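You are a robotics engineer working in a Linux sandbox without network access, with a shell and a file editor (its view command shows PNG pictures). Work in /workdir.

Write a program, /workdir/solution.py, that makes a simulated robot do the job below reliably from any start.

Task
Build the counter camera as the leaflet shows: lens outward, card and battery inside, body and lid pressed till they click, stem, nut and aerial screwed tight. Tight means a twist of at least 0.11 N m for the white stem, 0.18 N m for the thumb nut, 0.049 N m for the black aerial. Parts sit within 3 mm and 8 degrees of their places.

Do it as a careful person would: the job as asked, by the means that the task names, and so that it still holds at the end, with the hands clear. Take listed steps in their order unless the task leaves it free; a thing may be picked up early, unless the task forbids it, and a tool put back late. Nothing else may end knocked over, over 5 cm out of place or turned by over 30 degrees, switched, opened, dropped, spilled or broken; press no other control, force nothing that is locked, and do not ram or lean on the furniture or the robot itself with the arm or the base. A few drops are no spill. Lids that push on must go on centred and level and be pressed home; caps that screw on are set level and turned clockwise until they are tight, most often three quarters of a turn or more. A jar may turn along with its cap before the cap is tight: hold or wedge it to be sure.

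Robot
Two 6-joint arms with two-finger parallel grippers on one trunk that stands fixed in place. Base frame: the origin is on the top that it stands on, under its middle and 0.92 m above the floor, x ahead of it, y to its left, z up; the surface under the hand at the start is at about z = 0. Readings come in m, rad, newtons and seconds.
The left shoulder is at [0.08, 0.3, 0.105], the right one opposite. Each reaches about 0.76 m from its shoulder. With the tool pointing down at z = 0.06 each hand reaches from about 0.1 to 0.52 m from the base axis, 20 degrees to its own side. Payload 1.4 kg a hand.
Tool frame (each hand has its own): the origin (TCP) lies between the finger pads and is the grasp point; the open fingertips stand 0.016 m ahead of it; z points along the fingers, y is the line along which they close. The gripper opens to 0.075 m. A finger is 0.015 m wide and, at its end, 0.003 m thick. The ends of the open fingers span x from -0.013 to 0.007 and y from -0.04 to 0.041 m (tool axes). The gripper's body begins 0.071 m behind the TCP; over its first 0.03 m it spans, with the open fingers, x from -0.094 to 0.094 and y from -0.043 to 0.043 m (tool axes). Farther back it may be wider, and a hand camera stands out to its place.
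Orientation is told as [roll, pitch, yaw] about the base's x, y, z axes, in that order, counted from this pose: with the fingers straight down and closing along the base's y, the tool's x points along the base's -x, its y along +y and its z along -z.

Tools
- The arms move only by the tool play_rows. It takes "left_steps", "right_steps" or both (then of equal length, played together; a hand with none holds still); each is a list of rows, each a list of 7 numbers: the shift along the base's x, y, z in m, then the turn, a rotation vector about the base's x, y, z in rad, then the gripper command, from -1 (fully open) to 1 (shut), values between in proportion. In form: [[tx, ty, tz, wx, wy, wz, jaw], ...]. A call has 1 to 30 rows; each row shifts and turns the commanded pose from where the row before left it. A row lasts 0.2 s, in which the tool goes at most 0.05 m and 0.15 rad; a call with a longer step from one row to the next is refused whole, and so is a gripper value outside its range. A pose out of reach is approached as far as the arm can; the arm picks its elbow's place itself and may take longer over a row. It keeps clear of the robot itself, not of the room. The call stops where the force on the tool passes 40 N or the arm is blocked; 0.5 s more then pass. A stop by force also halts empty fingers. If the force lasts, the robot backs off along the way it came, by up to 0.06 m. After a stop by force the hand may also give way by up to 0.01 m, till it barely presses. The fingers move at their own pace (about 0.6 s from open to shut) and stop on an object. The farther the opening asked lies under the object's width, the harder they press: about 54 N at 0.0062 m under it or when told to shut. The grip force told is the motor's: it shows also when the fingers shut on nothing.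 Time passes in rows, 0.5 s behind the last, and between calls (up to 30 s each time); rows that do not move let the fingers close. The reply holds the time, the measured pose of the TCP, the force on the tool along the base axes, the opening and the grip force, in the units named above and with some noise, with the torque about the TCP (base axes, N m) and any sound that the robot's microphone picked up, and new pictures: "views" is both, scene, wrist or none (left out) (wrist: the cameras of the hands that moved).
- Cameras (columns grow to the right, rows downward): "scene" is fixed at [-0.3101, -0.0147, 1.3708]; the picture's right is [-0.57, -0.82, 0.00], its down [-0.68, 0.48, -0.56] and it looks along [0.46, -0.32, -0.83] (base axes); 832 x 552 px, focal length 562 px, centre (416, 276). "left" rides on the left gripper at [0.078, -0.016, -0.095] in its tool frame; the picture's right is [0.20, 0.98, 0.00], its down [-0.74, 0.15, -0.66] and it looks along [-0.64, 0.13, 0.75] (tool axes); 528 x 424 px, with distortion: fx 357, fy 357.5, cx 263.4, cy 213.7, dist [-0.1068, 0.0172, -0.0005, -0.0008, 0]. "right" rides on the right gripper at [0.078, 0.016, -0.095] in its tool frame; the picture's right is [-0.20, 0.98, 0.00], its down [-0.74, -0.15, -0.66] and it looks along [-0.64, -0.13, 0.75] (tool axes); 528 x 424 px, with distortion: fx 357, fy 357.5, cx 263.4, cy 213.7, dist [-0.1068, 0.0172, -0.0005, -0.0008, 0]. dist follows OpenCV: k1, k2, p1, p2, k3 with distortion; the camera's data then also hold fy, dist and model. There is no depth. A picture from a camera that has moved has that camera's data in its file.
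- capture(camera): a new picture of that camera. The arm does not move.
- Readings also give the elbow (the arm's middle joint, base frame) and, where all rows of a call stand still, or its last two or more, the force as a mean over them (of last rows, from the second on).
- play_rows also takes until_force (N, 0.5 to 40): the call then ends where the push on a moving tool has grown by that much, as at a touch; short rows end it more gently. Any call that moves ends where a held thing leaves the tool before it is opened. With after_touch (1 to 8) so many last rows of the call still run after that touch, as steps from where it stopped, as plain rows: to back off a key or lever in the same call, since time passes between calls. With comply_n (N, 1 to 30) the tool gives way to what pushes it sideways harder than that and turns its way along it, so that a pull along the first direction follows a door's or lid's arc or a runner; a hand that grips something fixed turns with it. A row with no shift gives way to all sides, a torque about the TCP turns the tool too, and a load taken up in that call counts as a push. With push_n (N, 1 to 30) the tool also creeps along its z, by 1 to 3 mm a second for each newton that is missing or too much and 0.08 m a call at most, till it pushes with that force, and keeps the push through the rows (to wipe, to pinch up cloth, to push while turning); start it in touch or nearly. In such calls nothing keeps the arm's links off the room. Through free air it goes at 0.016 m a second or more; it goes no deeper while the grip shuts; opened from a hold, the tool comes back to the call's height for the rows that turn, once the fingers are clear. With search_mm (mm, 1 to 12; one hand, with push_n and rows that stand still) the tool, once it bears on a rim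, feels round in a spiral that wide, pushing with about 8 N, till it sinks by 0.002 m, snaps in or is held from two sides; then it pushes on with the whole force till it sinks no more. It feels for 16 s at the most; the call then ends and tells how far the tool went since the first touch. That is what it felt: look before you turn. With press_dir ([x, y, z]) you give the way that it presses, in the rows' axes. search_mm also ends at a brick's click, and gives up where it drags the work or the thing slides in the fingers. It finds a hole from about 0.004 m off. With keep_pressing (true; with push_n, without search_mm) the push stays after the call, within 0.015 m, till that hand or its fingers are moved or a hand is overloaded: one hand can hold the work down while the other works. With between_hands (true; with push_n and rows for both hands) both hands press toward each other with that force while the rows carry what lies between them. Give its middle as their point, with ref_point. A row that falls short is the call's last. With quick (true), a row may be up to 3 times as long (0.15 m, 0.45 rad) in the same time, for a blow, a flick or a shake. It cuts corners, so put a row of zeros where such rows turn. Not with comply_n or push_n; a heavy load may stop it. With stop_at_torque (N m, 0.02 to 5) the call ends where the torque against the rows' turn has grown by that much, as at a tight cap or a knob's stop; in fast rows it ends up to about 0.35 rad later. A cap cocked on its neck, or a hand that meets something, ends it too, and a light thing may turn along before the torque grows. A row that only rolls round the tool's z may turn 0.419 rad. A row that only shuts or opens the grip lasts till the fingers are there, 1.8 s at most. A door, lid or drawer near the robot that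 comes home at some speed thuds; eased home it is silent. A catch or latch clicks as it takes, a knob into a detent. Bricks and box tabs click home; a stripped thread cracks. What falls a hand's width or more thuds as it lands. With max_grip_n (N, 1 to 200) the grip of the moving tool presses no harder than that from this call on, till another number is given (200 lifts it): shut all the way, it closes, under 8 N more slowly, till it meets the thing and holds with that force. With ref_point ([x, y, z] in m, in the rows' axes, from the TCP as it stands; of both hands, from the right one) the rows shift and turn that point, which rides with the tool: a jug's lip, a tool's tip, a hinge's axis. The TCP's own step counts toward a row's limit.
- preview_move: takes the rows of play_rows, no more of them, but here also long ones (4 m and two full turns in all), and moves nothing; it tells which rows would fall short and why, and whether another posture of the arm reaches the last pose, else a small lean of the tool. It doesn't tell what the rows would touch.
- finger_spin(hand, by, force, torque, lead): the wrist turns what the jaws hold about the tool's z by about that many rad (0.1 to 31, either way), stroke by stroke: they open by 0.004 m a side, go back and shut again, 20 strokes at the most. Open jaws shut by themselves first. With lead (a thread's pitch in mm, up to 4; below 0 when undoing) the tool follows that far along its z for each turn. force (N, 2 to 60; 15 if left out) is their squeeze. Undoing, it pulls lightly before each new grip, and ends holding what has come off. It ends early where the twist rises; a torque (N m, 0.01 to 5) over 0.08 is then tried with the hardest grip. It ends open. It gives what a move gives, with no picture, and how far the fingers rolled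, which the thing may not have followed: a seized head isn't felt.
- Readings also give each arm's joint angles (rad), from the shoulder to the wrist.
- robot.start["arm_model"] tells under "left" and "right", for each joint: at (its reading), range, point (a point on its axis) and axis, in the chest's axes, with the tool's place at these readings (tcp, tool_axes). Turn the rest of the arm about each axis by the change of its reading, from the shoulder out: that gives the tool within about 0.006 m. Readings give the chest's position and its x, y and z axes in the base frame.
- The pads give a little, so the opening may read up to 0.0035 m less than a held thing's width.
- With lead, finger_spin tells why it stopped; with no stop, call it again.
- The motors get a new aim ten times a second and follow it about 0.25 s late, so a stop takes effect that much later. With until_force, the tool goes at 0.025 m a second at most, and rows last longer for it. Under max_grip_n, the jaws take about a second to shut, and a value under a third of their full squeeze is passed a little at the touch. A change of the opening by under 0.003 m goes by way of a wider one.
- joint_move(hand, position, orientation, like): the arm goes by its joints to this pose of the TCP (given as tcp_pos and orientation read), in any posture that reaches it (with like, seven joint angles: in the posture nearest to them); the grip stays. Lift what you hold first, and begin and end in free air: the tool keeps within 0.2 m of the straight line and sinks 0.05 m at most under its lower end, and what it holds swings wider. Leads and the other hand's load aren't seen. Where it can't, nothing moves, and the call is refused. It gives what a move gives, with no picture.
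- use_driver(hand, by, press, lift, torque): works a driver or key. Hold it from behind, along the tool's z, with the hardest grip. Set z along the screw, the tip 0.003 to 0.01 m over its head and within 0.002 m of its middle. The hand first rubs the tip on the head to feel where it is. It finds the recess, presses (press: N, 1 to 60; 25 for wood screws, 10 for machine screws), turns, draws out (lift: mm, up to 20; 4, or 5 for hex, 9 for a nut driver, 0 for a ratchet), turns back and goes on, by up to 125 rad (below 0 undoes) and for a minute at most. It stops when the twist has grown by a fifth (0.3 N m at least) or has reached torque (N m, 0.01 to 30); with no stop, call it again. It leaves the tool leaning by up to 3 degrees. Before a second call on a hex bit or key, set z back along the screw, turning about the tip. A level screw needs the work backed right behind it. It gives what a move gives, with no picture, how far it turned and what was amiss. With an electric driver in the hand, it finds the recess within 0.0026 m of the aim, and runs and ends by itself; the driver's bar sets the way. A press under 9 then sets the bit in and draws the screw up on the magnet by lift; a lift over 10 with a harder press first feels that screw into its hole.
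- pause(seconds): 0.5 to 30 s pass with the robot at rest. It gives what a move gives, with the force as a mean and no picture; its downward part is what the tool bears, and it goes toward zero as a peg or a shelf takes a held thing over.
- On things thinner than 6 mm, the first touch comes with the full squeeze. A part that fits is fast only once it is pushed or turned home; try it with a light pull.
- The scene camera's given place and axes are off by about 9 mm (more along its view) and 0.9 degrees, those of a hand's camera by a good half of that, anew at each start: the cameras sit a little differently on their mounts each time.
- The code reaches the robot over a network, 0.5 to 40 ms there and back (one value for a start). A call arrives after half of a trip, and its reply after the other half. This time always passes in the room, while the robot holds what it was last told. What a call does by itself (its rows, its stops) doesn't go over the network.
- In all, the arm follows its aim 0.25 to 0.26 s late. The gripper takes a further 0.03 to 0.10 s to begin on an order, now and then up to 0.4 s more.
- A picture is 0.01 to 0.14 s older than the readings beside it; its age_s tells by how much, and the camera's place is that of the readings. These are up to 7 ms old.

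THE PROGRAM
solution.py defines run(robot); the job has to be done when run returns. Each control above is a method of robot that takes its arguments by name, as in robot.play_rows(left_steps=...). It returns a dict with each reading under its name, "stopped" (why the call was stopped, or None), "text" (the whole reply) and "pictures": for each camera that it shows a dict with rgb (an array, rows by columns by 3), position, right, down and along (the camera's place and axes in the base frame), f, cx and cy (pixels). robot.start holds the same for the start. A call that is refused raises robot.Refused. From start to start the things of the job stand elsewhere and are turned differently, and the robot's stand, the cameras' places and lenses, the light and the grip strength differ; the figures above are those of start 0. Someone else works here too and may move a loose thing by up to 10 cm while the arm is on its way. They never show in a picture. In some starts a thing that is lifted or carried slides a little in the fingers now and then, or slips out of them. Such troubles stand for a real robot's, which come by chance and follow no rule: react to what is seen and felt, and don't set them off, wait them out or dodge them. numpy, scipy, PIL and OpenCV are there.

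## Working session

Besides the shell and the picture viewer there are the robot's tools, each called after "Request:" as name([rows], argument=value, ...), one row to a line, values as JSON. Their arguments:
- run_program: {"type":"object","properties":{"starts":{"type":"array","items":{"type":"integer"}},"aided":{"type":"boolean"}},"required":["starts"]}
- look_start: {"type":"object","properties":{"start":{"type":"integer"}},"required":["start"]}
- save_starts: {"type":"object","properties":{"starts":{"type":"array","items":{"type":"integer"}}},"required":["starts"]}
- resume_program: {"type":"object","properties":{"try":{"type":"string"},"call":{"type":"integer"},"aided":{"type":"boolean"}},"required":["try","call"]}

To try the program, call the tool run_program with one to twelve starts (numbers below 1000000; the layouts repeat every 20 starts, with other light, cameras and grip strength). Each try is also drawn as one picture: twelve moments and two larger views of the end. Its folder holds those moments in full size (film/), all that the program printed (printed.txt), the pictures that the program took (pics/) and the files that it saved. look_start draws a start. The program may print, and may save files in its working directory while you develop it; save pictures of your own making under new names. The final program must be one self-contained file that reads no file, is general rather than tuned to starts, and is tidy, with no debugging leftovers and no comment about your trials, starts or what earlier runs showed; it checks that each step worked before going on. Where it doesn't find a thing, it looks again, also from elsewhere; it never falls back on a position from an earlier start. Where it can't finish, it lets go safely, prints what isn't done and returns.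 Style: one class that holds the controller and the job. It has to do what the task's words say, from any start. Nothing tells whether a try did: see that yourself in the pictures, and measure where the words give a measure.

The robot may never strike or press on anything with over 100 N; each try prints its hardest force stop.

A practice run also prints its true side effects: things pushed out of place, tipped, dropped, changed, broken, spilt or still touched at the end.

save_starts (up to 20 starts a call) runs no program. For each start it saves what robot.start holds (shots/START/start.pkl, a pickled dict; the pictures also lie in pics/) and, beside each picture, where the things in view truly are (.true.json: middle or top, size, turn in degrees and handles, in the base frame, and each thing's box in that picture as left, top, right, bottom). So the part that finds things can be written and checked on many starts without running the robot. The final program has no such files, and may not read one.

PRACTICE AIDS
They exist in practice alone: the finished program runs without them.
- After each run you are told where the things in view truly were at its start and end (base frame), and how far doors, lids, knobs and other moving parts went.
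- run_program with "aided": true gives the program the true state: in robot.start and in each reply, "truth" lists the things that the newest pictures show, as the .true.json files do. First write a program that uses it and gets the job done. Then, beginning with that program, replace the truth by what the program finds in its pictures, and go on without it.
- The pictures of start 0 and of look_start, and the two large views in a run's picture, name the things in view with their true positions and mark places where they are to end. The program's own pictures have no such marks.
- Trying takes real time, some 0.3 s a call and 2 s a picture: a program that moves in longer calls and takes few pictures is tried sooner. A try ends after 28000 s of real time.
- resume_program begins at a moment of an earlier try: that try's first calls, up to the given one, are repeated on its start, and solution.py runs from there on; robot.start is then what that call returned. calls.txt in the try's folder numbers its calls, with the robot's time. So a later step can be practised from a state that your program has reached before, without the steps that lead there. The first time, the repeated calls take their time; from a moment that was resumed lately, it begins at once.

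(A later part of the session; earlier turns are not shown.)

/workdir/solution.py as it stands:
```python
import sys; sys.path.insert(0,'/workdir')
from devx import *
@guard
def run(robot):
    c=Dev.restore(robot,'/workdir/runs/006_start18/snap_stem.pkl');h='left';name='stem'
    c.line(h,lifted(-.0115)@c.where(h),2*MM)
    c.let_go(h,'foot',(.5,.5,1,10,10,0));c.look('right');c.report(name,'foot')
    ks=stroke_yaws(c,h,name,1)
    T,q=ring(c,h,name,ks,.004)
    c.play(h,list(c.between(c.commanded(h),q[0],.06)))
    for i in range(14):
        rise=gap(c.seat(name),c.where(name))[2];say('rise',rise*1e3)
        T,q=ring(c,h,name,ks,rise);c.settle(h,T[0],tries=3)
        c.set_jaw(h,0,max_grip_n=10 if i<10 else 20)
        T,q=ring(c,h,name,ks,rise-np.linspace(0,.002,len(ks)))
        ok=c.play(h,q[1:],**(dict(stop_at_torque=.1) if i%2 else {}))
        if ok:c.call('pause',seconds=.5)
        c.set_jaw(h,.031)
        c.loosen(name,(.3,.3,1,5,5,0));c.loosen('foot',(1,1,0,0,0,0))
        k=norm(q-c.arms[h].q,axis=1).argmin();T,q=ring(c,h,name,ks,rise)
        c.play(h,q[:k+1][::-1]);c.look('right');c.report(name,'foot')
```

```bash
cd /workdir; ls; wc -l src/*.py devx.py fake.py solution.py; cat mk.sh; cat src/a_geometry.py
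```

```text
__pycache__
ba.py
ba2.py
common.py
dev.py
devx.py
fake.py
fing.pkl
fing.py
fit_0.pkl
fit_12.pkl
fit_16.pkl
fit_23.pkl
fit_8.pkl
fit_9.pkl
kc.py
kin.py
mk.sh
mock.py
models.py
mont.py
pics
rect.py
runs
shots
show.py
sol.py
solution.py
src
start0
state.pkl
t1.py
t2.py
tab.py
tk.py
v
vis.py
zoom.py
  413 src/a_geometry.py
  290 src/b_belief.py
  309 src/c_motion.py
   67 devx.py
   38 fake.py
   21 solution.py
 1138 total
cat /workdir/src/[a-z]_*.py > /workdir/sol.py
"""Builds the counter camera of the leaflet with two soft arms and their wrist cameras.

One Kalman filter holds what is believed about the arms (base, joint and camera errors) and about
every part. Each picture corrects it by fitting the edges of the parts' shapes and of the fingers.
Lengths are in metres; shapes and the tables that describe them are written in millimetres.
"""
import functools
import itertools
from types import SimpleNamespace as Record

import cv2
import numpy as np
from numpy.linalg import inv, norm, solve
from scipy.sparse.csgraph import shortest_path
from scipy.spatial import ConvexHull
from scipy.spatial.transform import Rotation

MM = 1e-3
DEG = np.pi / 180
X, Y, Z = np.eye(3)
SIDE = {'left': 1, 'right': -1}
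OTHER = {'left': 'right', 'right': 'left'}
JOINTS = [0, 1, 3, 4, 5, 6]
FINGERS_DOWN = np.diag([-1., 1., -1., 1.])
OPEN = 75 * MM


# ---------------------------------------------------------------- poses

def unit(v):
    return v / np.maximum(norm(v, axis=-1, keepdims=True), 1e-12)


def pose(shift=(0, 0, 0), turn=(0, 0, 0)):
    """The 4 x 4 poses of shifts and rotation vectors."""
    shift, turn = np.broadcast_arrays(np.asarray(shift, float), np.asarray(turn, float))
    result = np.zeros(shift.shape[:-1] + (4, 4))
    matrices = Rotation.from_rotvec(turn.reshape(-1, 3).copy()).as_matrix()
    result[..., :3, :3] = matrices.reshape(shift.shape + (3,))
    result[..., :3, 3] = shift
    result[..., 3, 3] = 1
    return result


def yawed(angle):
    return pose(turn=np.multiply.outer(angle, Z))


def lifted(height):
    return pose(np.multiply.outer(height, Z))


def from_axes(axes, origin):
    return pose(origin, Rotation.from_matrix(np.transpose(axes)).as_rotvec())


def rotvec(matrices):
    flat = matrices[..., :3, :3].reshape(-1, 3, 3)
    return Rotation.from_matrix(flat).as_rotvec().reshape(matrices.shape[:-2] + (3,))


def gap(start, end):
    """Shift and turn from one pose to another, in the axes of the first."""
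    step = inv(start) @ end
    return np.concatenate([step[..., :3, 3], rotvec(step)], -1)


def place(frame, points):
    """Points given in a frame, told in its parent's axes."""
    return points @ np.swapaxes(frame[..., :3, :3], -1, -2) + frame[..., None, :3, 3]


def skew(v):
    return np.cross(np.eye(3), v)


def adjoint(frame):
    turn = frame[:3, :3]
    return np.block([[turn, skew(frame[:3, 3]) @ turn], [np.zeros((3, 3)), turn]])


def heading(frame):
    return np.arctan2(frame[..., 1, 0], frame[..., 0, 0])


def levelled(frame):
    return pose(frame[:3, 3], heading(frame) * Z)


def wrapped(angle, period=2 * np.pi):
    return (angle + period / 2) % period - period / 2


def spaced(start, end, count):
    return start + np.multiply.outer((np.arange(count) + .5) / count, np.subtract(end, start))


# ---------------------------------------------------------------- shapes
# An edge point is a row: centre of its rounding, tangent, the normals of its two faces, radius of
# the rounding, and for the outline of a rod the side on which it lies.

def edge(start, end, first, second, soft, step=3 * MM):
    count = int(np.clip(round(norm(end - start) / step), 2, 20))
    inward = soft * (first + second) / (1 + first @ second)
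    rest = np.r_[unit(end - start), first, second, soft, 0]
    return [np.r_[point - inward, rest] for point in spaced(start, end, count)]


def solid(corners, edges, frame=np.eye(4)):
    """A convex piece; without corners it is a hollow, of which only the rim counts."""
    edges = np.reshape(edges, (-1, 14))
    edges[:, :3] = place(frame, edges[:, :3])
    for column in (3, 6, 9):
        edges[:, column:column + 3] = edges[:, column:column + 3] @ frame[:3, :3].T
    planes = np.tile([0, 0, 0, 1. if corners is None else -1.], (18, 1))
    if corners is not None:
        corners = place(frame, np.asarray(corners))
        faces = np.unique(ConvexHull(corners).equations.round(5), axis=0)
        planes[:len(faces)] = faces
    return Record(corners=corners, edges=edges, planes=planes)


def box(x, y, z, soft=0., hollow=False):
    """A box between the given bounds; a single number stands for plus and minus that."""
    low, high = np.array([(-v, v) if np.isscalar(v) else v for v in (x, y, z)]).T * MM
    middle, half, soft, edges = (low + high) / 2, (high - low) / 2, soft * MM, []
    for along, u, v in itertools.product(range(3), (-1, 1), (-1, 1)):
        first, second = np.eye(3)[(along + 1) % 3] * u, np.eye(3)[(along + 2) % 3] * v
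        centre = middle + (first + second) * half
        reach = np.eye(3)[along] * max(half[along] - soft - .5 * MM, .1 * MM)
        if hollow:
            if first[2] + second[2] <= 0:
                continue
            first, second = (n if n[2] else -n for n in (first, second))
        edges += edge(centre - reach, centre + reach, first, second, soft)
    return solid(None if hollow else list(itertools.product(*zip(low, high))), edges)


def rod(radius, z, soft=0., top=None, rims=(0, 1), frame=np.eye(4), hollow=False):
    """A cylinder or cone along the z axis of a frame."""
    radii, z, soft = np.array([radius, top or radius]) * MM, np.array(z) * MM, soft * MM
    edges = []
    for end in (1,) if hollow else rims:
        up = 2 * end - 1
        for angle in spaced(0, 2 * np.pi, int(np.clip(radius * 2.2, 12, 70))):
            out = np.array([np.cos(angle), np.sin(angle), 0])
            centre = out * (radii[end] - soft) + Z * (z[end] - up * soft)
            edges.append(np.r_[centre, np.cross(Z, out), up * Z, -out if hollow else out, soft, 0])
    if hollow:
        return solid(None, edges, frame)
    count = int(np.clip((z[1] - z[0]) / (2.5 * MM), 3, 20))
    for height, r in spaced(np.array([z[0] + soft, radii[0]]), [z[1] - soft, radii[1]], count):
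        edges += [np.r_[Z * height, Z, np.zeros(6), r, side] for side in (-1, 1)]
    ring = [(np.cos(angle), np.sin(angle)) for angle in spaced(0, 2 * np.pi, 16)]
    corners = [(r * c, r * s, height) for r, height in zip(radii, z) for c, s in ring]
    return solid(corners, edges, frame)


def shape(*solids):
    edges = np.vstack([piece.edges for piece in solids])
    corners = np.vstack([piece.corners for piece in solids if piece.corners is not None])
    skin = np.vstack([corners, edges[edges[:, 13] == 0, :3][::2]])
    return Record(edges=edges, corners=corners, skin=skin, planes=np.array([piece.planes for piece in solids]),
                  owner=np.repeat(range(len(solids)), [len(piece.edges) for piece in solids]),
                  middle=(corners.min(0) + corners.max(0)) / 2,
                  radius=norm(np.ptp(corners, axis=0)) / 2)


# Sections of a finger: z, x of its sloping side, y of its inner and outer face.
FINGER = np.array([[16, -3.6, 0, 2.6], [8, -12.2, 0, 4.3], [-11.5, -29, .6, 7.6],
                   [-26, -42.5, 1.7, 13.3], [-45, -56.5, 2.6, 21.5], [-71, -62, 3, 29]]) * MM
FINGER_FRONT = 7 * MM


@functools.lru_cache(maxsize=64)
def fingers(width):
    """Both fingers in the tool frame, with points all over them for clearance checks."""
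    solids, skin = [], []
    for side in (-1, 1):
        rings = np.array([[(x, side * (width / 2 + y), z) for x, y in
                           ((back, inner), (FINGER_FRONT, inner), (FINGER_FRONT, outer), (back, outer))]
                          for z, back, inner, outer in FINGER])
        for level, (upper, lower) in enumerate(zip(rings, rings[1:])):
            middle, edges = (upper + lower) / 2, []
            for k in range(3 if level < 4 else 0):
                normals = unit(np.cross(lower[k] - upper[k], middle[[k - 1, k + 1]] - middle[k]))
                normals *= np.sign(normals @ (middle[k] - middle.mean(0)))[:, None]
                edges += edge(upper[k], lower[k], *normals, .8 * MM)
            solids.append(solid(np.vstack([upper, lower]), edges))
            for ring in np.linspace(upper, lower, 3, endpoint=False):
                count = 3 + level // 2 * 2
                skin += [np.linspace(ring[0], ring[1], count), np.linspace(ring[3], ring[2], count)]
    result = shape(*solids)
    result.skin = np.vstack(skin)
    return result


# Balls (x, y, z, radius) that cover the left gripper's body and camera, in its tool frame.
GRIPPER = np.array([(x, y, -84, 15) for x in (-80, -60, -40, -20, 0, 18) for y in (-30, -10, 10, 30)]
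                   + [(-44, 0, z, 33) for z in (-110, -135, -160, -185)]
                   + [(-80, 0, -106, 20), (82, -17, -101, 21), (52, -12, -108, 11), (25, -8, -114, 11),
                      (12, -18, -62, 14)]) * MM

LENS = pose((0, -33 * MM, 35.6 * MM), 90 * DEG * X)
BOSS = pose((0, 44.3 * MM, 0))
SHAPES = {
    'foot': shape(rod(62, (0, 13), 2), rod(13.5, (13, 21.5)), rod(3.4, (21.5, 34), 1, rims=(1,))),
    'stem': shape(rod(11, (0, 75), .4), rod(2.9, (75, 100.3), .5)),
    'arm': shape(rod(13, (0, 14), frame=BOSS), rod(3, (0, 14), frame=BOSS, hollow=True),
                 box(12, (-2.3, 36), (0, 5.6)), box(24.4, (-57, -2.3), (0, 13.6))),
    'nut': shape(rod(14.6, (0, 15)), rod(3, (0, 15), hollow=True)),
    'body': shape(box(28, (-33, 38.3), (9.3, 61), .5), box(24.4, (-29.3, 12.8), (61, 67)),
                  box(20, (-20.3, 25.7), (0, 9.3)), box(17.8, (-26, -6.4), (20, 66.3), hollow=True),
                  rod(2.9, (61, 72.5), 1, frame=pose((0, 29.5 * MM, 0))),
                  rod(19.6, (0, 3.3), frame=LENS), rod(9.4, (3.3, 7.4), frame=LENS)),
    'card': shape(box(12, 1, (0, 32))),
    'battery': shape(box(17, 9, (0, 57), 2.1)),
    'lid': shape(box(28, 25, (0, 23), 1.5)),
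    'aerial': shape(rod(6.7, (0, 42), rims=(0,)), rod(6.7, (42, 52), top=5.5, rims=()),
                    rod(5.5, (52, 87.3), 1, top=4.2, rims=(1,))),
    'board': shape(box(59.7, 119.7, (0, 8), 1.8),
                   *(box((-55.5, 2), (y - 2.5, y + 2.5), (8, 12.6)) for y in (22.5, -54.7, -80))),
    'block': shape(box(26, 50, (0, 20), .7), box(18.6, (13.3, 34.2), (5, 20), hollow=True)),
}

# Room that the arms keep out of: the robot's mast and arm sockets, the leaflet, the goods at the sides.
KEEP_OUT = [shape(rod(54, (0, 100)), rod(40, (100, 500), top=105, frame=pose(10 * MM * X))),
            *(shape(rod(45, (0, 130), frame=pose((.06, side * .3, 0)))) for side in (1, -1)),
            shape(solid([(x, y, z) for x, z in ((.53, 0), (.69, .3), (.8, 0), (.8, .3)) for y in (-.3, .19)], [])),
            shape(box((100, 700), (-700, -375), (0, 60)), box((420, 700), (-375, -260), (0, 20))),
            shape(box((-100, 700), (560, 900), (0, 250)))]


def distances(form, frame, points):
    """How far points are at least from a shape; negative inside it."""
    local = place(inv(frame), points.reshape(-1, 3))
    result = norm(local - form.middle, axis=1) - form.radius
    near = result < 70 * MM
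    planes = form.planes.reshape(-1, 4)
    heights = local[near] @ planes[:, :3].T + planes[:, 3]
    result[near] = heights.reshape(-1, *form.planes.shape[:2]).max(2).min(1)
    return result.reshape(points.shape[:-1])


# ---------------------------------------------------------------- pictures

def picture(data):
    """A wrist picture with its lens data and colour gradients."""
    tone = cv2.GaussianBlur(16 * np.sqrt(data['rgb'].astype(np.float32) + 8), (0, 0), .7)
    slopes = [cv2.Sobel(tone, cv2.CV_32F, dx, 1 - dx, scale=1 / 8) for dx in (1, 0)]
    return Record(rgb=data['rgb'], tone=tone, slopes=slopes, ridges=None,
                  focal=np.array([data['f'], data['fy']]), centre=np.array([data['cx'], data['cy']]),
                  dist=np.array(data['dist'], float), size=np.array(data['rgb'].shape[1::-1]))


def project(pic, points):
    """Pixels of points given in the camera's frame."""
    flat = points[..., :2] / np.maximum(points[..., 2:], MM)
    k1, k2, p1, p2, _ = pic.dist
    square = np.minimum((flat ** 2).sum(-1, keepdims=True), 1.8)
    scale = 1 + square * (k1 + square * k2) + 2 * (flat * (p2, p1)).sum(-1, keepdims=True)
    return pic.centre + pic.focal * (flat * scale + square * (p2, p1))


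def rays(pic, pixels):
    flat = (np.asarray(pixels, float).reshape(-1, 1, 2) - pic.centre) / pic.focal
    flat = cv2.undistortPoints(flat, np.eye(3), pic.dist)[:, 0]
    return unit(np.c_[flat, np.ones(len(flat))])


def in_view(pic, points, border=4):
    """Which points fall on the picture, above the strip that the gripper's rail covers."""
    pixels = project(pic, points)
    inside = (pixels > border) & (pixels < pic.size * (1, .87) - border)
    return inside.all(-1) & (points[..., 2] > 30 * MM)


def sample(image, pixels):
    grid = pixels.reshape(len(pixels), -1, 2).astype(np.float32)
    values = cv2.remap(image, grid, None, cv2.INTER_LINEAR, borderMode=cv2.BORDER_REPLICATE)
    return values.reshape(pixels.shape[:-1] + (-1,))


def moved_planes(planes, frame, grow):
    result = planes @ inv(frame)
    result[..., 3] -= grow
    return result


def behind_solids(points, planes):
    """For each point and solid: does the solid lie between the origin and the point?"""
    rate = (points @ planes[..., :3].reshape(-1, 3).T).reshape(len(points), *planes.shape[:2])
    rate = np.where(np.abs(rate) < 1e-9, 1e-9, rate)
    cut = -planes[..., 3] / rate
    return np.where(rate < 0, cut, 0).max(-1).clip(0) < np.where(rate > 0, cut, 1).min(-1).clip(None, 1)


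def behind_balls(points, balls):
    way = unit(points)
    along = (way @ balls[:, :3].T).clip(0, norm(points, axis=1)[:, None])
    return (norm(along[..., None] * way[:, None] - balls[:, :3], axis=2) < balls[:, 3]).any(1)


def outline(pic, form, frame, screen=None):
    """The edge points of a shape that show, given its frame and what screens it in camera axes."""
    centre, tangent, first, second = np.split(form.edges[:, :12], 4, axis=1)
    radius, side = form.edges[:, 12:13], form.edges[:, 13]
    sight = inv(frame)[:3, 3] - centre
    facing = np.array([(normal * unit(sight)).sum(1) for normal in (first, second)])
    rim = (side != 0) | (facing.min(0) < .06)
    across = unit(np.cross(tangent, sight))
    toward = np.cross(across, tangent)
    across *= np.where(side != 0, side, np.sign((across * (first + second)).sum(1) + 1e-12))[:, None]
    lean = radius / np.maximum((toward * sight).sum(1, keepdims=True), radius + 1e-6)
    graze = across * np.sqrt(1 - lean ** 2) + toward * lean
    local = centre + radius * np.where(rim[:, None], graze, unit(first + second))
    points = place(frame, local)
    kept = np.flatnonzero(((side != 0) | (facing.max(0) > .06)) & in_view(pic, points))
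    own = behind_solids(points[kept], moved_planes(form.planes, frame, -.4 * MM))
    own[np.arange(len(kept)), form.owner[kept]] = False
    kept = kept[~own.any(1)]
    if screen is not None:
        hidden = behind_solids(points[kept], screen.planes).any(1) | behind_balls(points[kept], screen.balls)
        kept = kept[~hidden]
    local, points, pixels = local[kept], points[kept], project(pic, points[kept])
    flow = np.stack([project(pic, points + 1e-5 * axis) - pixels for axis in frame[:3, :3].T], -1) / 1e-5
    normal = unit((flow @ tangent[kept, :, None])[:, ::-1, 0] * (1, -1))
    normal *= np.sign((normal * (flow @ across[kept, :, None])[..., 0]).sum(1))[:, None]
    flow = np.concatenate([flow, np.cross(local[:, None], flow)], -1)
    return Record(index=kept, pixels=pixels, normal=normal, rim=rim[kept], flow=flow,
                  rows=(normal[:, None] @ flow)[:, 0])


def edge_candidates(pic, seen, reach):
    """Offsets and weights of the picture's edges along the normal of each edge point."""
    offsets = np.arange(-reach - .5, reach + .6, .5)
    normal = seen.normal[:, None]
    along = normal[..., ::-1] * (1, -1)
    line = seen.pixels[:, None] + offsets[:, None] * normal
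    dx, dy = (sum(sample(slope, line + k * along) for k in (-1.5, 0, 1.5)) / 3 for slope in pic.slopes)
    strength, astray = (norm(dx * way[..., :1] + dy * way[..., 1:], axis=-1) for way in (normal, along))
    before, here, after = strength[:, :-2], strength[:, 1:-1], strength[:, 2:]
    peak = (here >= before) & (here > after) & (here > 2) & (here > 1.6 * astray[:, 1:-1])
    refined = offsets[1:-1] + .25 * (before - after) / np.minimum(before - 2 * here + after, -1e-6)
    return np.where(peak, refined, 0), peak * (np.minimum(here, 20) / 20) ** .8


def best_shift(pic, seen, spread):
    """The shift in the picture, likely under a 2 x 2 covariance, at which an outline fits best."""
    pad = 64
    if pic.ridges is None:
        pic.ridges = []
        for angle in np.arange(8) * np.pi / 8:
            c, s, (dx, dy) = np.float32(np.cos(angle)), np.float32(np.sin(angle)), pic.slopes
            ridge = (norm(c * dx + s * dy, axis=2) - norm(c * dy - s * dx, axis=2) - .7).clip(0, 5) / 5
            pic.ridges.append(np.pad(cv2.GaussianBlur(cv2.dilate(ridge, np.ones((3, 3))), (0, 0), 1.2), pad))
    span = int(min(3.5 * np.sqrt(spread.diagonal().max()) + 2, pad))
    bins = np.round(np.arctan2(seen.normal[:, 1], seen.normal[:, 0]) * 8 / np.pi).astype(int) % 8
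    weights = np.where(seen.rim, 1., .5)
    score = np.zeros((2 * span + 1, 2 * span + 1), np.float32)
    for (u, v), k, weight in zip(seen.pixels.round().astype(int) + pad, bins, weights.tolist()):
        score += weight * pic.ridges[k][v - span:v + span + 1, u - span:u + span + 1]
    shifts = np.stack(np.meshgrid(*[np.arange(-span, span + 1)] * 2), -1)
    score = score / weights.sum() - .012 * ((shifts @ inv(spread + 4 * np.eye(2))) * shifts).sum(-1)
    best = np.unravel_index(score.argmax(), score.shape)
    return shifts[best], score[best]


def slide(pic, form, frame, spread, screen):
    """Moves an uncertain shape to where its outline fits best as a whole."""
    seen = outline(pic, form, frame, screen)
    if len(seen.index) < 12:
        return None
    flow = seen.flow.mean(0)
    blur = flow @ spread @ flow.T
    if blur.trace() < 4:
        return Record(frame=frame, spread=spread, score=0)
    shift, score = best_shift(pic, seen, blur)
    gain = spread @ flow.T @ inv(blur + 2 * np.eye(2))
    return Record(frame=frame @ pose(*np.split(gain @ shift, 2)), spread=spread - gain @ flow @ spread,
                  score=score)


def align(pic, form, expected, spread, screen, start=None):
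    """Fits a shape's pose in the camera's frame to the picture's edges, given a prior on it."""
    start = start or slide(pic, form, expected, spread, screen)
    if start is None:
        return None
    frame, prior, blur = start.frame, inv(spread + 1e-10 * np.eye(6)), None
    for _ in range(3):
        seen = outline(pic, form, frame, screen)
        if len(seen.index) < 12:
            return None
        if blur is None:
            blur = np.sqrt(((seen.rows @ start.spread) * seen.rows).sum(1)).clip(0, 5)[:, None]
        blur = np.full((len(seen.index), 1), blur.mean()) if len(blur) != len(seen.index) else blur
        offsets, weights = edge_candidates(pic, seen, np.ceil(2.5 + 2 * blur.max()))
        known, step = gap(expected, frame), np.zeros(6)
        for _ in range(5):
            width = .8 + blur
            miss = offsets - (seen.rows @ step)[:, None]
            share = weights * np.exp(-.5 * (miss / width) ** 2)
            share /= share.sum(1, keepdims=True) + .06
            trust = np.where(seen.rim, 1., .35) / (.8 * width[:, 0]) ** 2
            information = seen.rows.T @ (seen.rows * (trust * share.sum(1))[:, None])
            pull = seen.rows.T @ (trust * (share * offsets).sum(1))
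            step = solve(information + prior, pull - prior @ known)
            blur = blur * .72
        frame = frame @ pose(step[:3], step[3:])
    hits = ((np.abs(miss) < 1.1) & (weights > 0)).any(1)
    count = np.where(seen.rim, 1., .3)
    return Record(frame=frame, information=information, pull=pull - information @ step, seen=seen, hits=hits,
                  quality=hits @ count / count.sum(), count=count.sum())
```

```bash
cd /workdir; cat src/b_belief.py
```

```text
# ---------------------------------------------------------------- the controller and the job

# Standard deviations of a pose: x, y, z in mm, then the turns about them in mrad.
ON_COUNTER = (15, 15, .3, 2, 2, 150)
SHAPE_ERROR = np.diag(np.square([.2, .2, .2, 4, 4, 4]) * 1e-6)
# Joint errors in mrad: fixed offsets, give under gravity (per N m), and what changes with posture.
JOINT_OFFSET = (10, 12, 12, 35, 35, 35)
JOINT_GIVE = ((.8, 1, 4, 8), (1, 1.5, 3, 6))
JOINT_WOBBLE = np.array([1.8, 1.5, 1.8, 2.5, 2.5, 2.5])

PAD = np.array([1, 0, 11]) * MM
PITCHES = np.array([0, 10, 20, 30, 40]) * DEG
ALL_ROUND = [(yaw, None) for yaw in range(0, 360, 15)]
# For each part: where the pads take it (mm), the yaws of the tool with the width between the pads,
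# its width if it is round, and the squeeze in N.
GRIPS = {
    'foot': Record(at=(0, 0, 21), ways=ALL_ROUND, width=27, squeeze=50),
    'stem': Record(at=(0, 0, 60), ways=ALL_ROUND, width=22, squeeze=30),
    'arm': Record(at=(0, 44.3, 10), ways=[(side + yaw, None) for side in (90, 270) for yaw in (-30, -15, 0, 15, 30)],
                  width=26, squeeze=40),
    'nut': Record(at=(0, 0, 10), ways=ALL_ROUND, width=29, squeeze=30),
    'body': Record(at=(0, 2.7, 42), ways=[(90, 56), (270, 56)], squeeze=45),
    'card': Record(at=(0, 0, 28), ways=[(0, 2), (180, 2), (90, 24), (270, 24)], squeeze=20),
    'battery': Record(at=(0, 0, 51), ways=[(0, 18), (180, 18), (90, 34), (270, 34)], squeeze=30),
    'lid': Record(at=(0, 0, 13), ways=[(0, 50), (180, 50), (90, 56), (270, 56)], squeeze=40),
    'aerial': Record(at=(0, 0, 36), ways=ALL_ROUND, width=13.4, squeeze=20),
}
# For each part, in the leaflet's order: what it goes on and where it sits there (mm), how much
# higher it is as it enters, and by how many degrees it can turn and still be the same.
SEATS = {
    'stem': Record(on='foot', at=(0, 0, 21.5), entry=12.5, period=0),
    'arm': Record(on='stem', at=(0, -44.3, 75), entry=25.5, period=360),
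    'nut': Record(on='arm', at=(0, 44.3, 14), entry=11.5, period=0),
    'body': Record(on='arm', at=(0, -32.35, 4.5), entry=9.3, period=360),
    'card': Record(on='body', at=(0, 5.7, 44), entry=23, period=180),
    'battery': Record(on='body', at=(0, -16.2, 19), entry=48, period=180),
    'lid': Record(on='body', at=(0, -8.25, 61), entry=16, period=180),
    'aerial': Record(on='body', at=(0, 29.5, 61), entry=11.5, period=0),
}


class CameraBuilder:
    """Looks at the parts, plans for both arms and puts the camera together."""

    def __init__(self, robot):
        self.robot, self.reply = robot, robot.start
        self.value, self.slot, self.parent, self.cov = {}, {}, {}, np.zeros((0, 0))
        self.arms = {hand: self.new_arm(hand) for hand in SIDE}
        self.known, self.doubted, self.mounted = [], set(), ['foot']
        self.random = np.random.default_rng(0)
        self.lens = picture(robot.start['pictures']['left'])
        for name in SHAPES:
            self.add_block(name, np.eye(4), ON_COUNTER)

    # ------------------------------------------------------------ arms

    def new_arm(self, hand):
        start = self.robot.start
        model, chest = start['arm_model'][hand], np.array(start['chest position'])
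        points, axes = np.array(model['point'])[JOINTS] + chest, unit(np.array(model['axis'])[JOINTS])
        screws = np.zeros((6, 4, 4))
        for screw, point, axis in zip(screws, points, axes):
            screw[:3] = np.c_[skew(axis), np.cross(point, axis)]
        tool = from_axes(model['tool_axes'], model['tcp'] + chest)
        wrist = place(tool, np.array([[-44, 0, -166]]) * MM)[0]
        ridge = unit(np.cross(points[3] - points[2], axes[2]))
        ridge *= np.sign(ridge[2]) * 45 * MM
        balls = [(1, p, 45) for p in np.linspace(points[1], points[2], 6)[2:]]
        balls += [(2, p, 42) for p in np.linspace(points[2] + ridge, points[3], 7)]
        balls += [(3, points[4] + 15 * MM * unit(points[4] - wrist), 40), (3, (points[3] + points[4]) / 2, 40)]
        balls += [(5, p, r / MM) for p, r in zip(place(tool, GRIPPER[:, :3] * (1, SIDE[hand], 1)), GRIPPER[:, 3])]
        masses = [(points[1] + points[2]) / 2, (points[2] + points[3]) / 2, (points[3] + points[4]) / 2,
                  points[5], tool[:3, 3] - .1 * tool[:3, 2]]
        view = start['pictures'][hand]
        camera = from_axes([view['right'], view['down'], view['along']], view['position'])
        self.add_block((hand, 'base'), pose(points[0]), (6, 6, 6, 12, 15, 8))
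        self.add_block((hand, 'joints'), np.r_[np.zeros(6), JOINT_GIVE[0], np.zeros(6)] * MM,
                       np.r_[JOINT_OFFSET, JOINT_GIVE[1], JOINT_WOBBLE])
        self.add_block((hand, 'camera'), inv(self.read_pose(hand)) @ camera, (4.5, 4.5, 4.5, 10, 10, 10))
        self.parent[hand, 'camera'] = hand
        home = np.array(model['at'])[JOINTS]
        return Record(home=home, limits=np.array(model['range'])[JOINTS].T, points=points, axes=axes,
                      screws=screws, tool=tool, masses=np.array(masses), q=home, way=np.zeros(6),
                      links=[link for link, _, _ in balls], centres=np.array([p for _, p, _ in balls]),
                      radii=np.array([r for _, _, r in balls]) * MM, aim=self.read_pose(hand),
                      trim=np.zeros(6), jaw=OPEN, width=start[hand + '_width'], holds=None)

    def read_pose(self, hand):
        turn = Rotation.from_euler('xyz', self.reply[hand + '_orientation']).as_rotvec()
        return pose(self.reply[hand + '_tcp_pos'], turn) @ FINGERS_DOWN

    def chain(self, hand, q):
        """The links' motions from the home posture, and the joints' screw axes, for an ideal arm."""
        arm = self.arms[hand]
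        angle = (q - arm.home)[..., None, None]
        links = np.eye(4) + np.sin(angle) * arm.screws + (1 - np.cos(angle)) * (arm.screws @ arm.screws)
        for k in range(1, 6):
            links[..., k, :, :] = links[..., k - 1, :, :] @ links[..., k, :, :]
        axes = (links[..., :3, :3] @ arm.axes[..., None])[..., 0]
        points = place(links, arm.points[:, None])[..., 0, :]
        return Record(links=links, axes=axes, points=points, tool=links[..., 5, :, :] @ arm.tool)

    def ideal_joints(self, hand, targets, q, rounds=20):
        """Joint angles near q that bring an ideal arm to the targets, and whether they do."""
        low, high = self.arms[hand].limits
        q = np.broadcast_to(q, targets.shape[:-2] + (6,))
        for _ in range(rounds):
            now = self.chain(hand, q)
            turn = rotvec(targets[..., :3, :3] @ np.swapaxes(now.tool[..., :3, :3], -1, -2))
            error = np.concatenate([targets[..., :3, 3] - now.tool[..., :3, 3], .2 * turn], -1)
            if np.abs(error).max() < 1e-6:
                break
            rates = np.concatenate([np.cross(now.axes, now.tool[..., None, :3, 3] - now.points), .2 * now.axes], -1)
            step = solve(rates @ np.swapaxes(rates, -1, -2) + 2e-5 * np.eye(6), rates @ error[..., None])[..., 0]
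            q = (q + step / np.maximum(np.abs(step).max(-1, keepdims=True) / .5, 1)).clip(low - .15, high + .15)
        return q, np.abs(error).max(-1) < 2e-4

    def joint_error(self, hand, q):
        """How far the joints truly are from their readings, and how that hangs on the belief."""
        arm, now = self.arms[hand], self.chain(hand, q)
        centres = place(now.links[..., 1:, :, :], arm.masses[:, None])[..., 0, :]
        basis = np.zeros(np.shape(q) + (16,))
        basis[..., :6] = basis[..., 10:] = np.eye(6)
        weights = 9.81 * np.array([1.5, 1., .47, .4, .7])
        for k in range(1, 5):
            lever = centres[..., k - 1:, :] - now.points[..., k:k + 1, :]
            basis[..., k, 5 + k] = -np.cross(now.axes[..., k:k + 1, :], lever)[..., 2] @ weights[k - 1:]
        return basis @ self.value[hand, 'joints'] - (2.2 * MM * arm.way[0], 0, 0, 0, 0, 0), basis

    def base_error(self, hand):
        return self.value[hand, 'base'] @ pose(-self.arms[hand].points[0])

    def posture(self, hand, q):
        """Where the tool and the balls that cover the arm truly are at the readings q."""
        arm, base = self.arms[hand], self.base_error(hand)
        now = self.chain(hand, q + self.joint_error(hand, q)[0])
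        balls = place(base @ now.links[..., arm.links, :, :], arm.centres[:, None])[..., 0, :]
        return base @ now.tool, balls

    def joints_for(self, hand, targets, near=None):
        """The readings at which the tool truly is at the targets, and their room to the limits."""
        arm = self.arms[hand]
        if near is None:
            near = np.tile(arm.home, targets.shape[:-2] + (1,))
            out = targets[..., :3, 3] - .166 * targets[..., :3, 2] - .044 * targets[..., :3, 0] - arm.points[0]
            near[..., 0] = np.arctan2(out[..., 1], out[..., 0])
        q, reached = self.ideal_joints(hand, inv(self.base_error(hand)) @ targets, near)
        q = q - self.joint_error(hand, q - self.joint_error(hand, q)[0])[0]
        return q, np.where(reached, np.minimum(q - arm.limits[0], arm.limits[1] - q).min(-1), -1)

    def take_readings(self, reply):
        self.reply = reply
        for hand, arm in self.arms.items():
            told = np.array(reply[hand + '_joint angles'])[JOINTS]
            q = self.ideal_joints(hand, self.read_pose(hand), told)[0]
            moved = q - arm.q
            arm.way = (arm.way + moved / 4e-3).clip(-1, 1)
            arm.q, arm.width = q, reply[hand + '_width']
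            kept = np.exp(-np.minimum(norm(moved) / .6, 5))
            wobble = np.arange(self.slot[hand, 'joints'].stop - 6, self.slot[hand, 'joints'].stop)
            self.value[hand, 'joints'][10:] *= kept
            self.cov[wobble] *= kept
            self.cov[:, wobble] *= kept
            self.cov[wobble, wobble] += (1 - kept ** 2) * (JOINT_WOBBLE * MM) ** 2

    # ------------------------------------------------------------ belief

    def add_block(self, name, value, deviation):
        size = len(self.cov)
        self.value[name], self.parent[name] = value, None
        self.slot[name] = slice(size, size + len(deviation))
        self.cov = np.pad(self.cov, (0, len(deviation)))
        self.loosen(name, deviation)

    def loosen(self, name, deviation, about=np.eye(4)):
        """Adds doubt to a block; for a pose it may be told in another frame that rides with it."""
        noise = np.diag(np.square(np.multiply(deviation, MM)))
        if len(noise) == 6:
            noise = adjoint(about) @ noise @ adjoint(about).T
        self.cov[self.slot[name], self.slot[name]] += noise

    def believe(self, name, parent, relative, deviation, about=np.eye(4)):
        """Forgets what was known of a thing and takes it to be at a pose in its parent's frame."""
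        self.parent[name], self.value[name] = parent, relative
        self.cov[self.slot[name]] = self.cov[:, self.slot[name]] = 0
        self.loosen(name, deviation, about)
        self.doubted.discard(name)
        if name not in self.known:
            self.known.append(name)

    def locate(self, name):
        """A frame's pose, and how its twist in base axes hangs on the errors of the belief."""
        rates = np.zeros((6, len(self.cov)))
        if name is None:
            return np.eye(4), rates
        if name in SIDE:
            q, base = self.arms[name].q, self.base_error(name)
            error, basis = self.joint_error(name, q)
            now = self.chain(name, q + error)
            screws = np.c_[np.cross(now.points, now.axes), now.axes].T
            rates[:, self.slot[name, 'base']] = adjoint(self.value[name, 'base'])
            rates[:, self.slot[name, 'joints']] = adjoint(base) @ screws @ basis
            return base @ now.tool, rates
        frame, rates = self.locate(self.parent[name])
        frame = frame @ self.value[name]
        rates[:, self.slot[name]] += adjoint(frame)
        return frame, rates

    def where(self, name):
        return self.locate(name)[0]

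    def relation(self, name, viewer):
        """A frame's pose in another, and how its twist in its own axes hangs on the errors."""
        (frame, rates), (origin, origin_rates) = self.locate(name), self.locate(viewer)
        return inv(origin) @ frame, adjoint(inv(frame)) @ (rates - origin_rates)

    def doubt(self, name, viewer=None):
        rates = self.relation(name, viewer)[1]
        return rates @ self.cov @ rates.T

    def hand_over(self, name, parent):
        """Lets a thing ride with another frame from now on, without changing what is known of it."""
        relative, rates = self.relation(name, parent)
        change = np.eye(len(self.cov))
        change[self.slot[name]] = rates
        self.cov = change @ self.cov @ change.T
        self.parent[name], self.value[name] = parent, relative

    def correct(self, name, viewer, frame, information, pull=np.zeros(6)):
        """Takes in a measurement of a frame's pose in another, given in information form."""
        before, step = dict(self.value), np.zeros(len(self.cov))
        for _ in range(2):
            expected, rates = self.relation(name, viewer)
            gain = self.cov @ rates.T @ inv(np.eye(6) + information @ rates @ self.cov @ rates.T)
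            step = gain @ (pull + information @ (rates @ step - gap(frame, expected)))
            for key, value in before.items():
                part = step[self.slot[key]]
                self.value[key] = value + part if value.ndim == 1 else value @ pose(part[:3], part[3:])
        self.cov = self.cov - gain @ information @ rates @ self.cov
        self.cov = (self.cov + self.cov.T) / 2

    # ------------------------------------------------------------ seeing

    def form(self, name):
        return fingers(round(self.arms[name].width, 4)) if name in SIDE else SHAPES[name]

    def screens(self, hand):
        """All that may hide something from a hand's camera, in that camera's frame."""
        back = inv(self.where((hand, 'camera')))
        planes = {name: moved_planes(self.form(name).planes, back @ self.where(name), grow * MM)
                  for name, grow in [(hand, .7), (OTHER[hand], 1.5)] + [(name, -.4) for name in self.known]}
        other = self.arms[OTHER[hand]]
        return planes, np.c_[place(back, self.posture(OTHER[hand], other.q)[1]), other.radii]

    @staticmethod
    def screen_for(name, screens):
        return Record(planes=np.vstack([p for key, p in screens[0].items() if key != name]), balls=screens[1])

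    def absorb(self, name, hand, fit):
        """Corrects the belief by a fit, trusting it no further than the shapes are exact."""
        about = adjoint(pose(self.form(name).middle))
        damping = inv(np.eye(6) + fit.information @ about @ SHAPE_ERROR @ about.T)
        self.correct(name, (hand, 'camera'), fit.frame, damping @ fit.information, damping @ fit.pull)

    def study(self, hand, pic):
        """Fits the fingers and every known thing to a picture; returns the fits by name."""
        camera, fits = (hand, 'camera'), {}
        screens = self.screens(hand)
        distance = {name: norm(self.relation(name, camera)[0][:3, 3]) for name in self.known}
        names = sorted((name for name in self.known if distance[name] < .5),
                       key=lambda name: (name in self.doubted, -np.sqrt(len(SHAPES[name].edges)) / distance[name]))
        for name in [hand] * (self.arms[hand].width > 20 * MM and not self.arms[hand].holds) + names:
            expected, rates = self.relation(name, camera)
            spread = rates @ self.cov @ rates.T
            fit = align(pic, self.form(name), expected, spread, self.screen_for(name, screens))
            if fit is None:
                continue
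            about = adjoint(pose(self.form(name).middle))
            shift = gap(expected, fit.frame)
            fit.surprise = shift @ solve(spread + about @ SHAPE_ERROR @ about.T, shift)
            fit.good = fit.quality > .55 + 3 / fit.count and fit.surprise < 30
            fits[name] = fit
            if fit.good:
                self.absorb(name, hand, fit)
                self.doubted.discard(name)
                if spread[:3, :3].trace() > (3 * MM) ** 2:
                    screens = self.screens(hand)
        return fits
```

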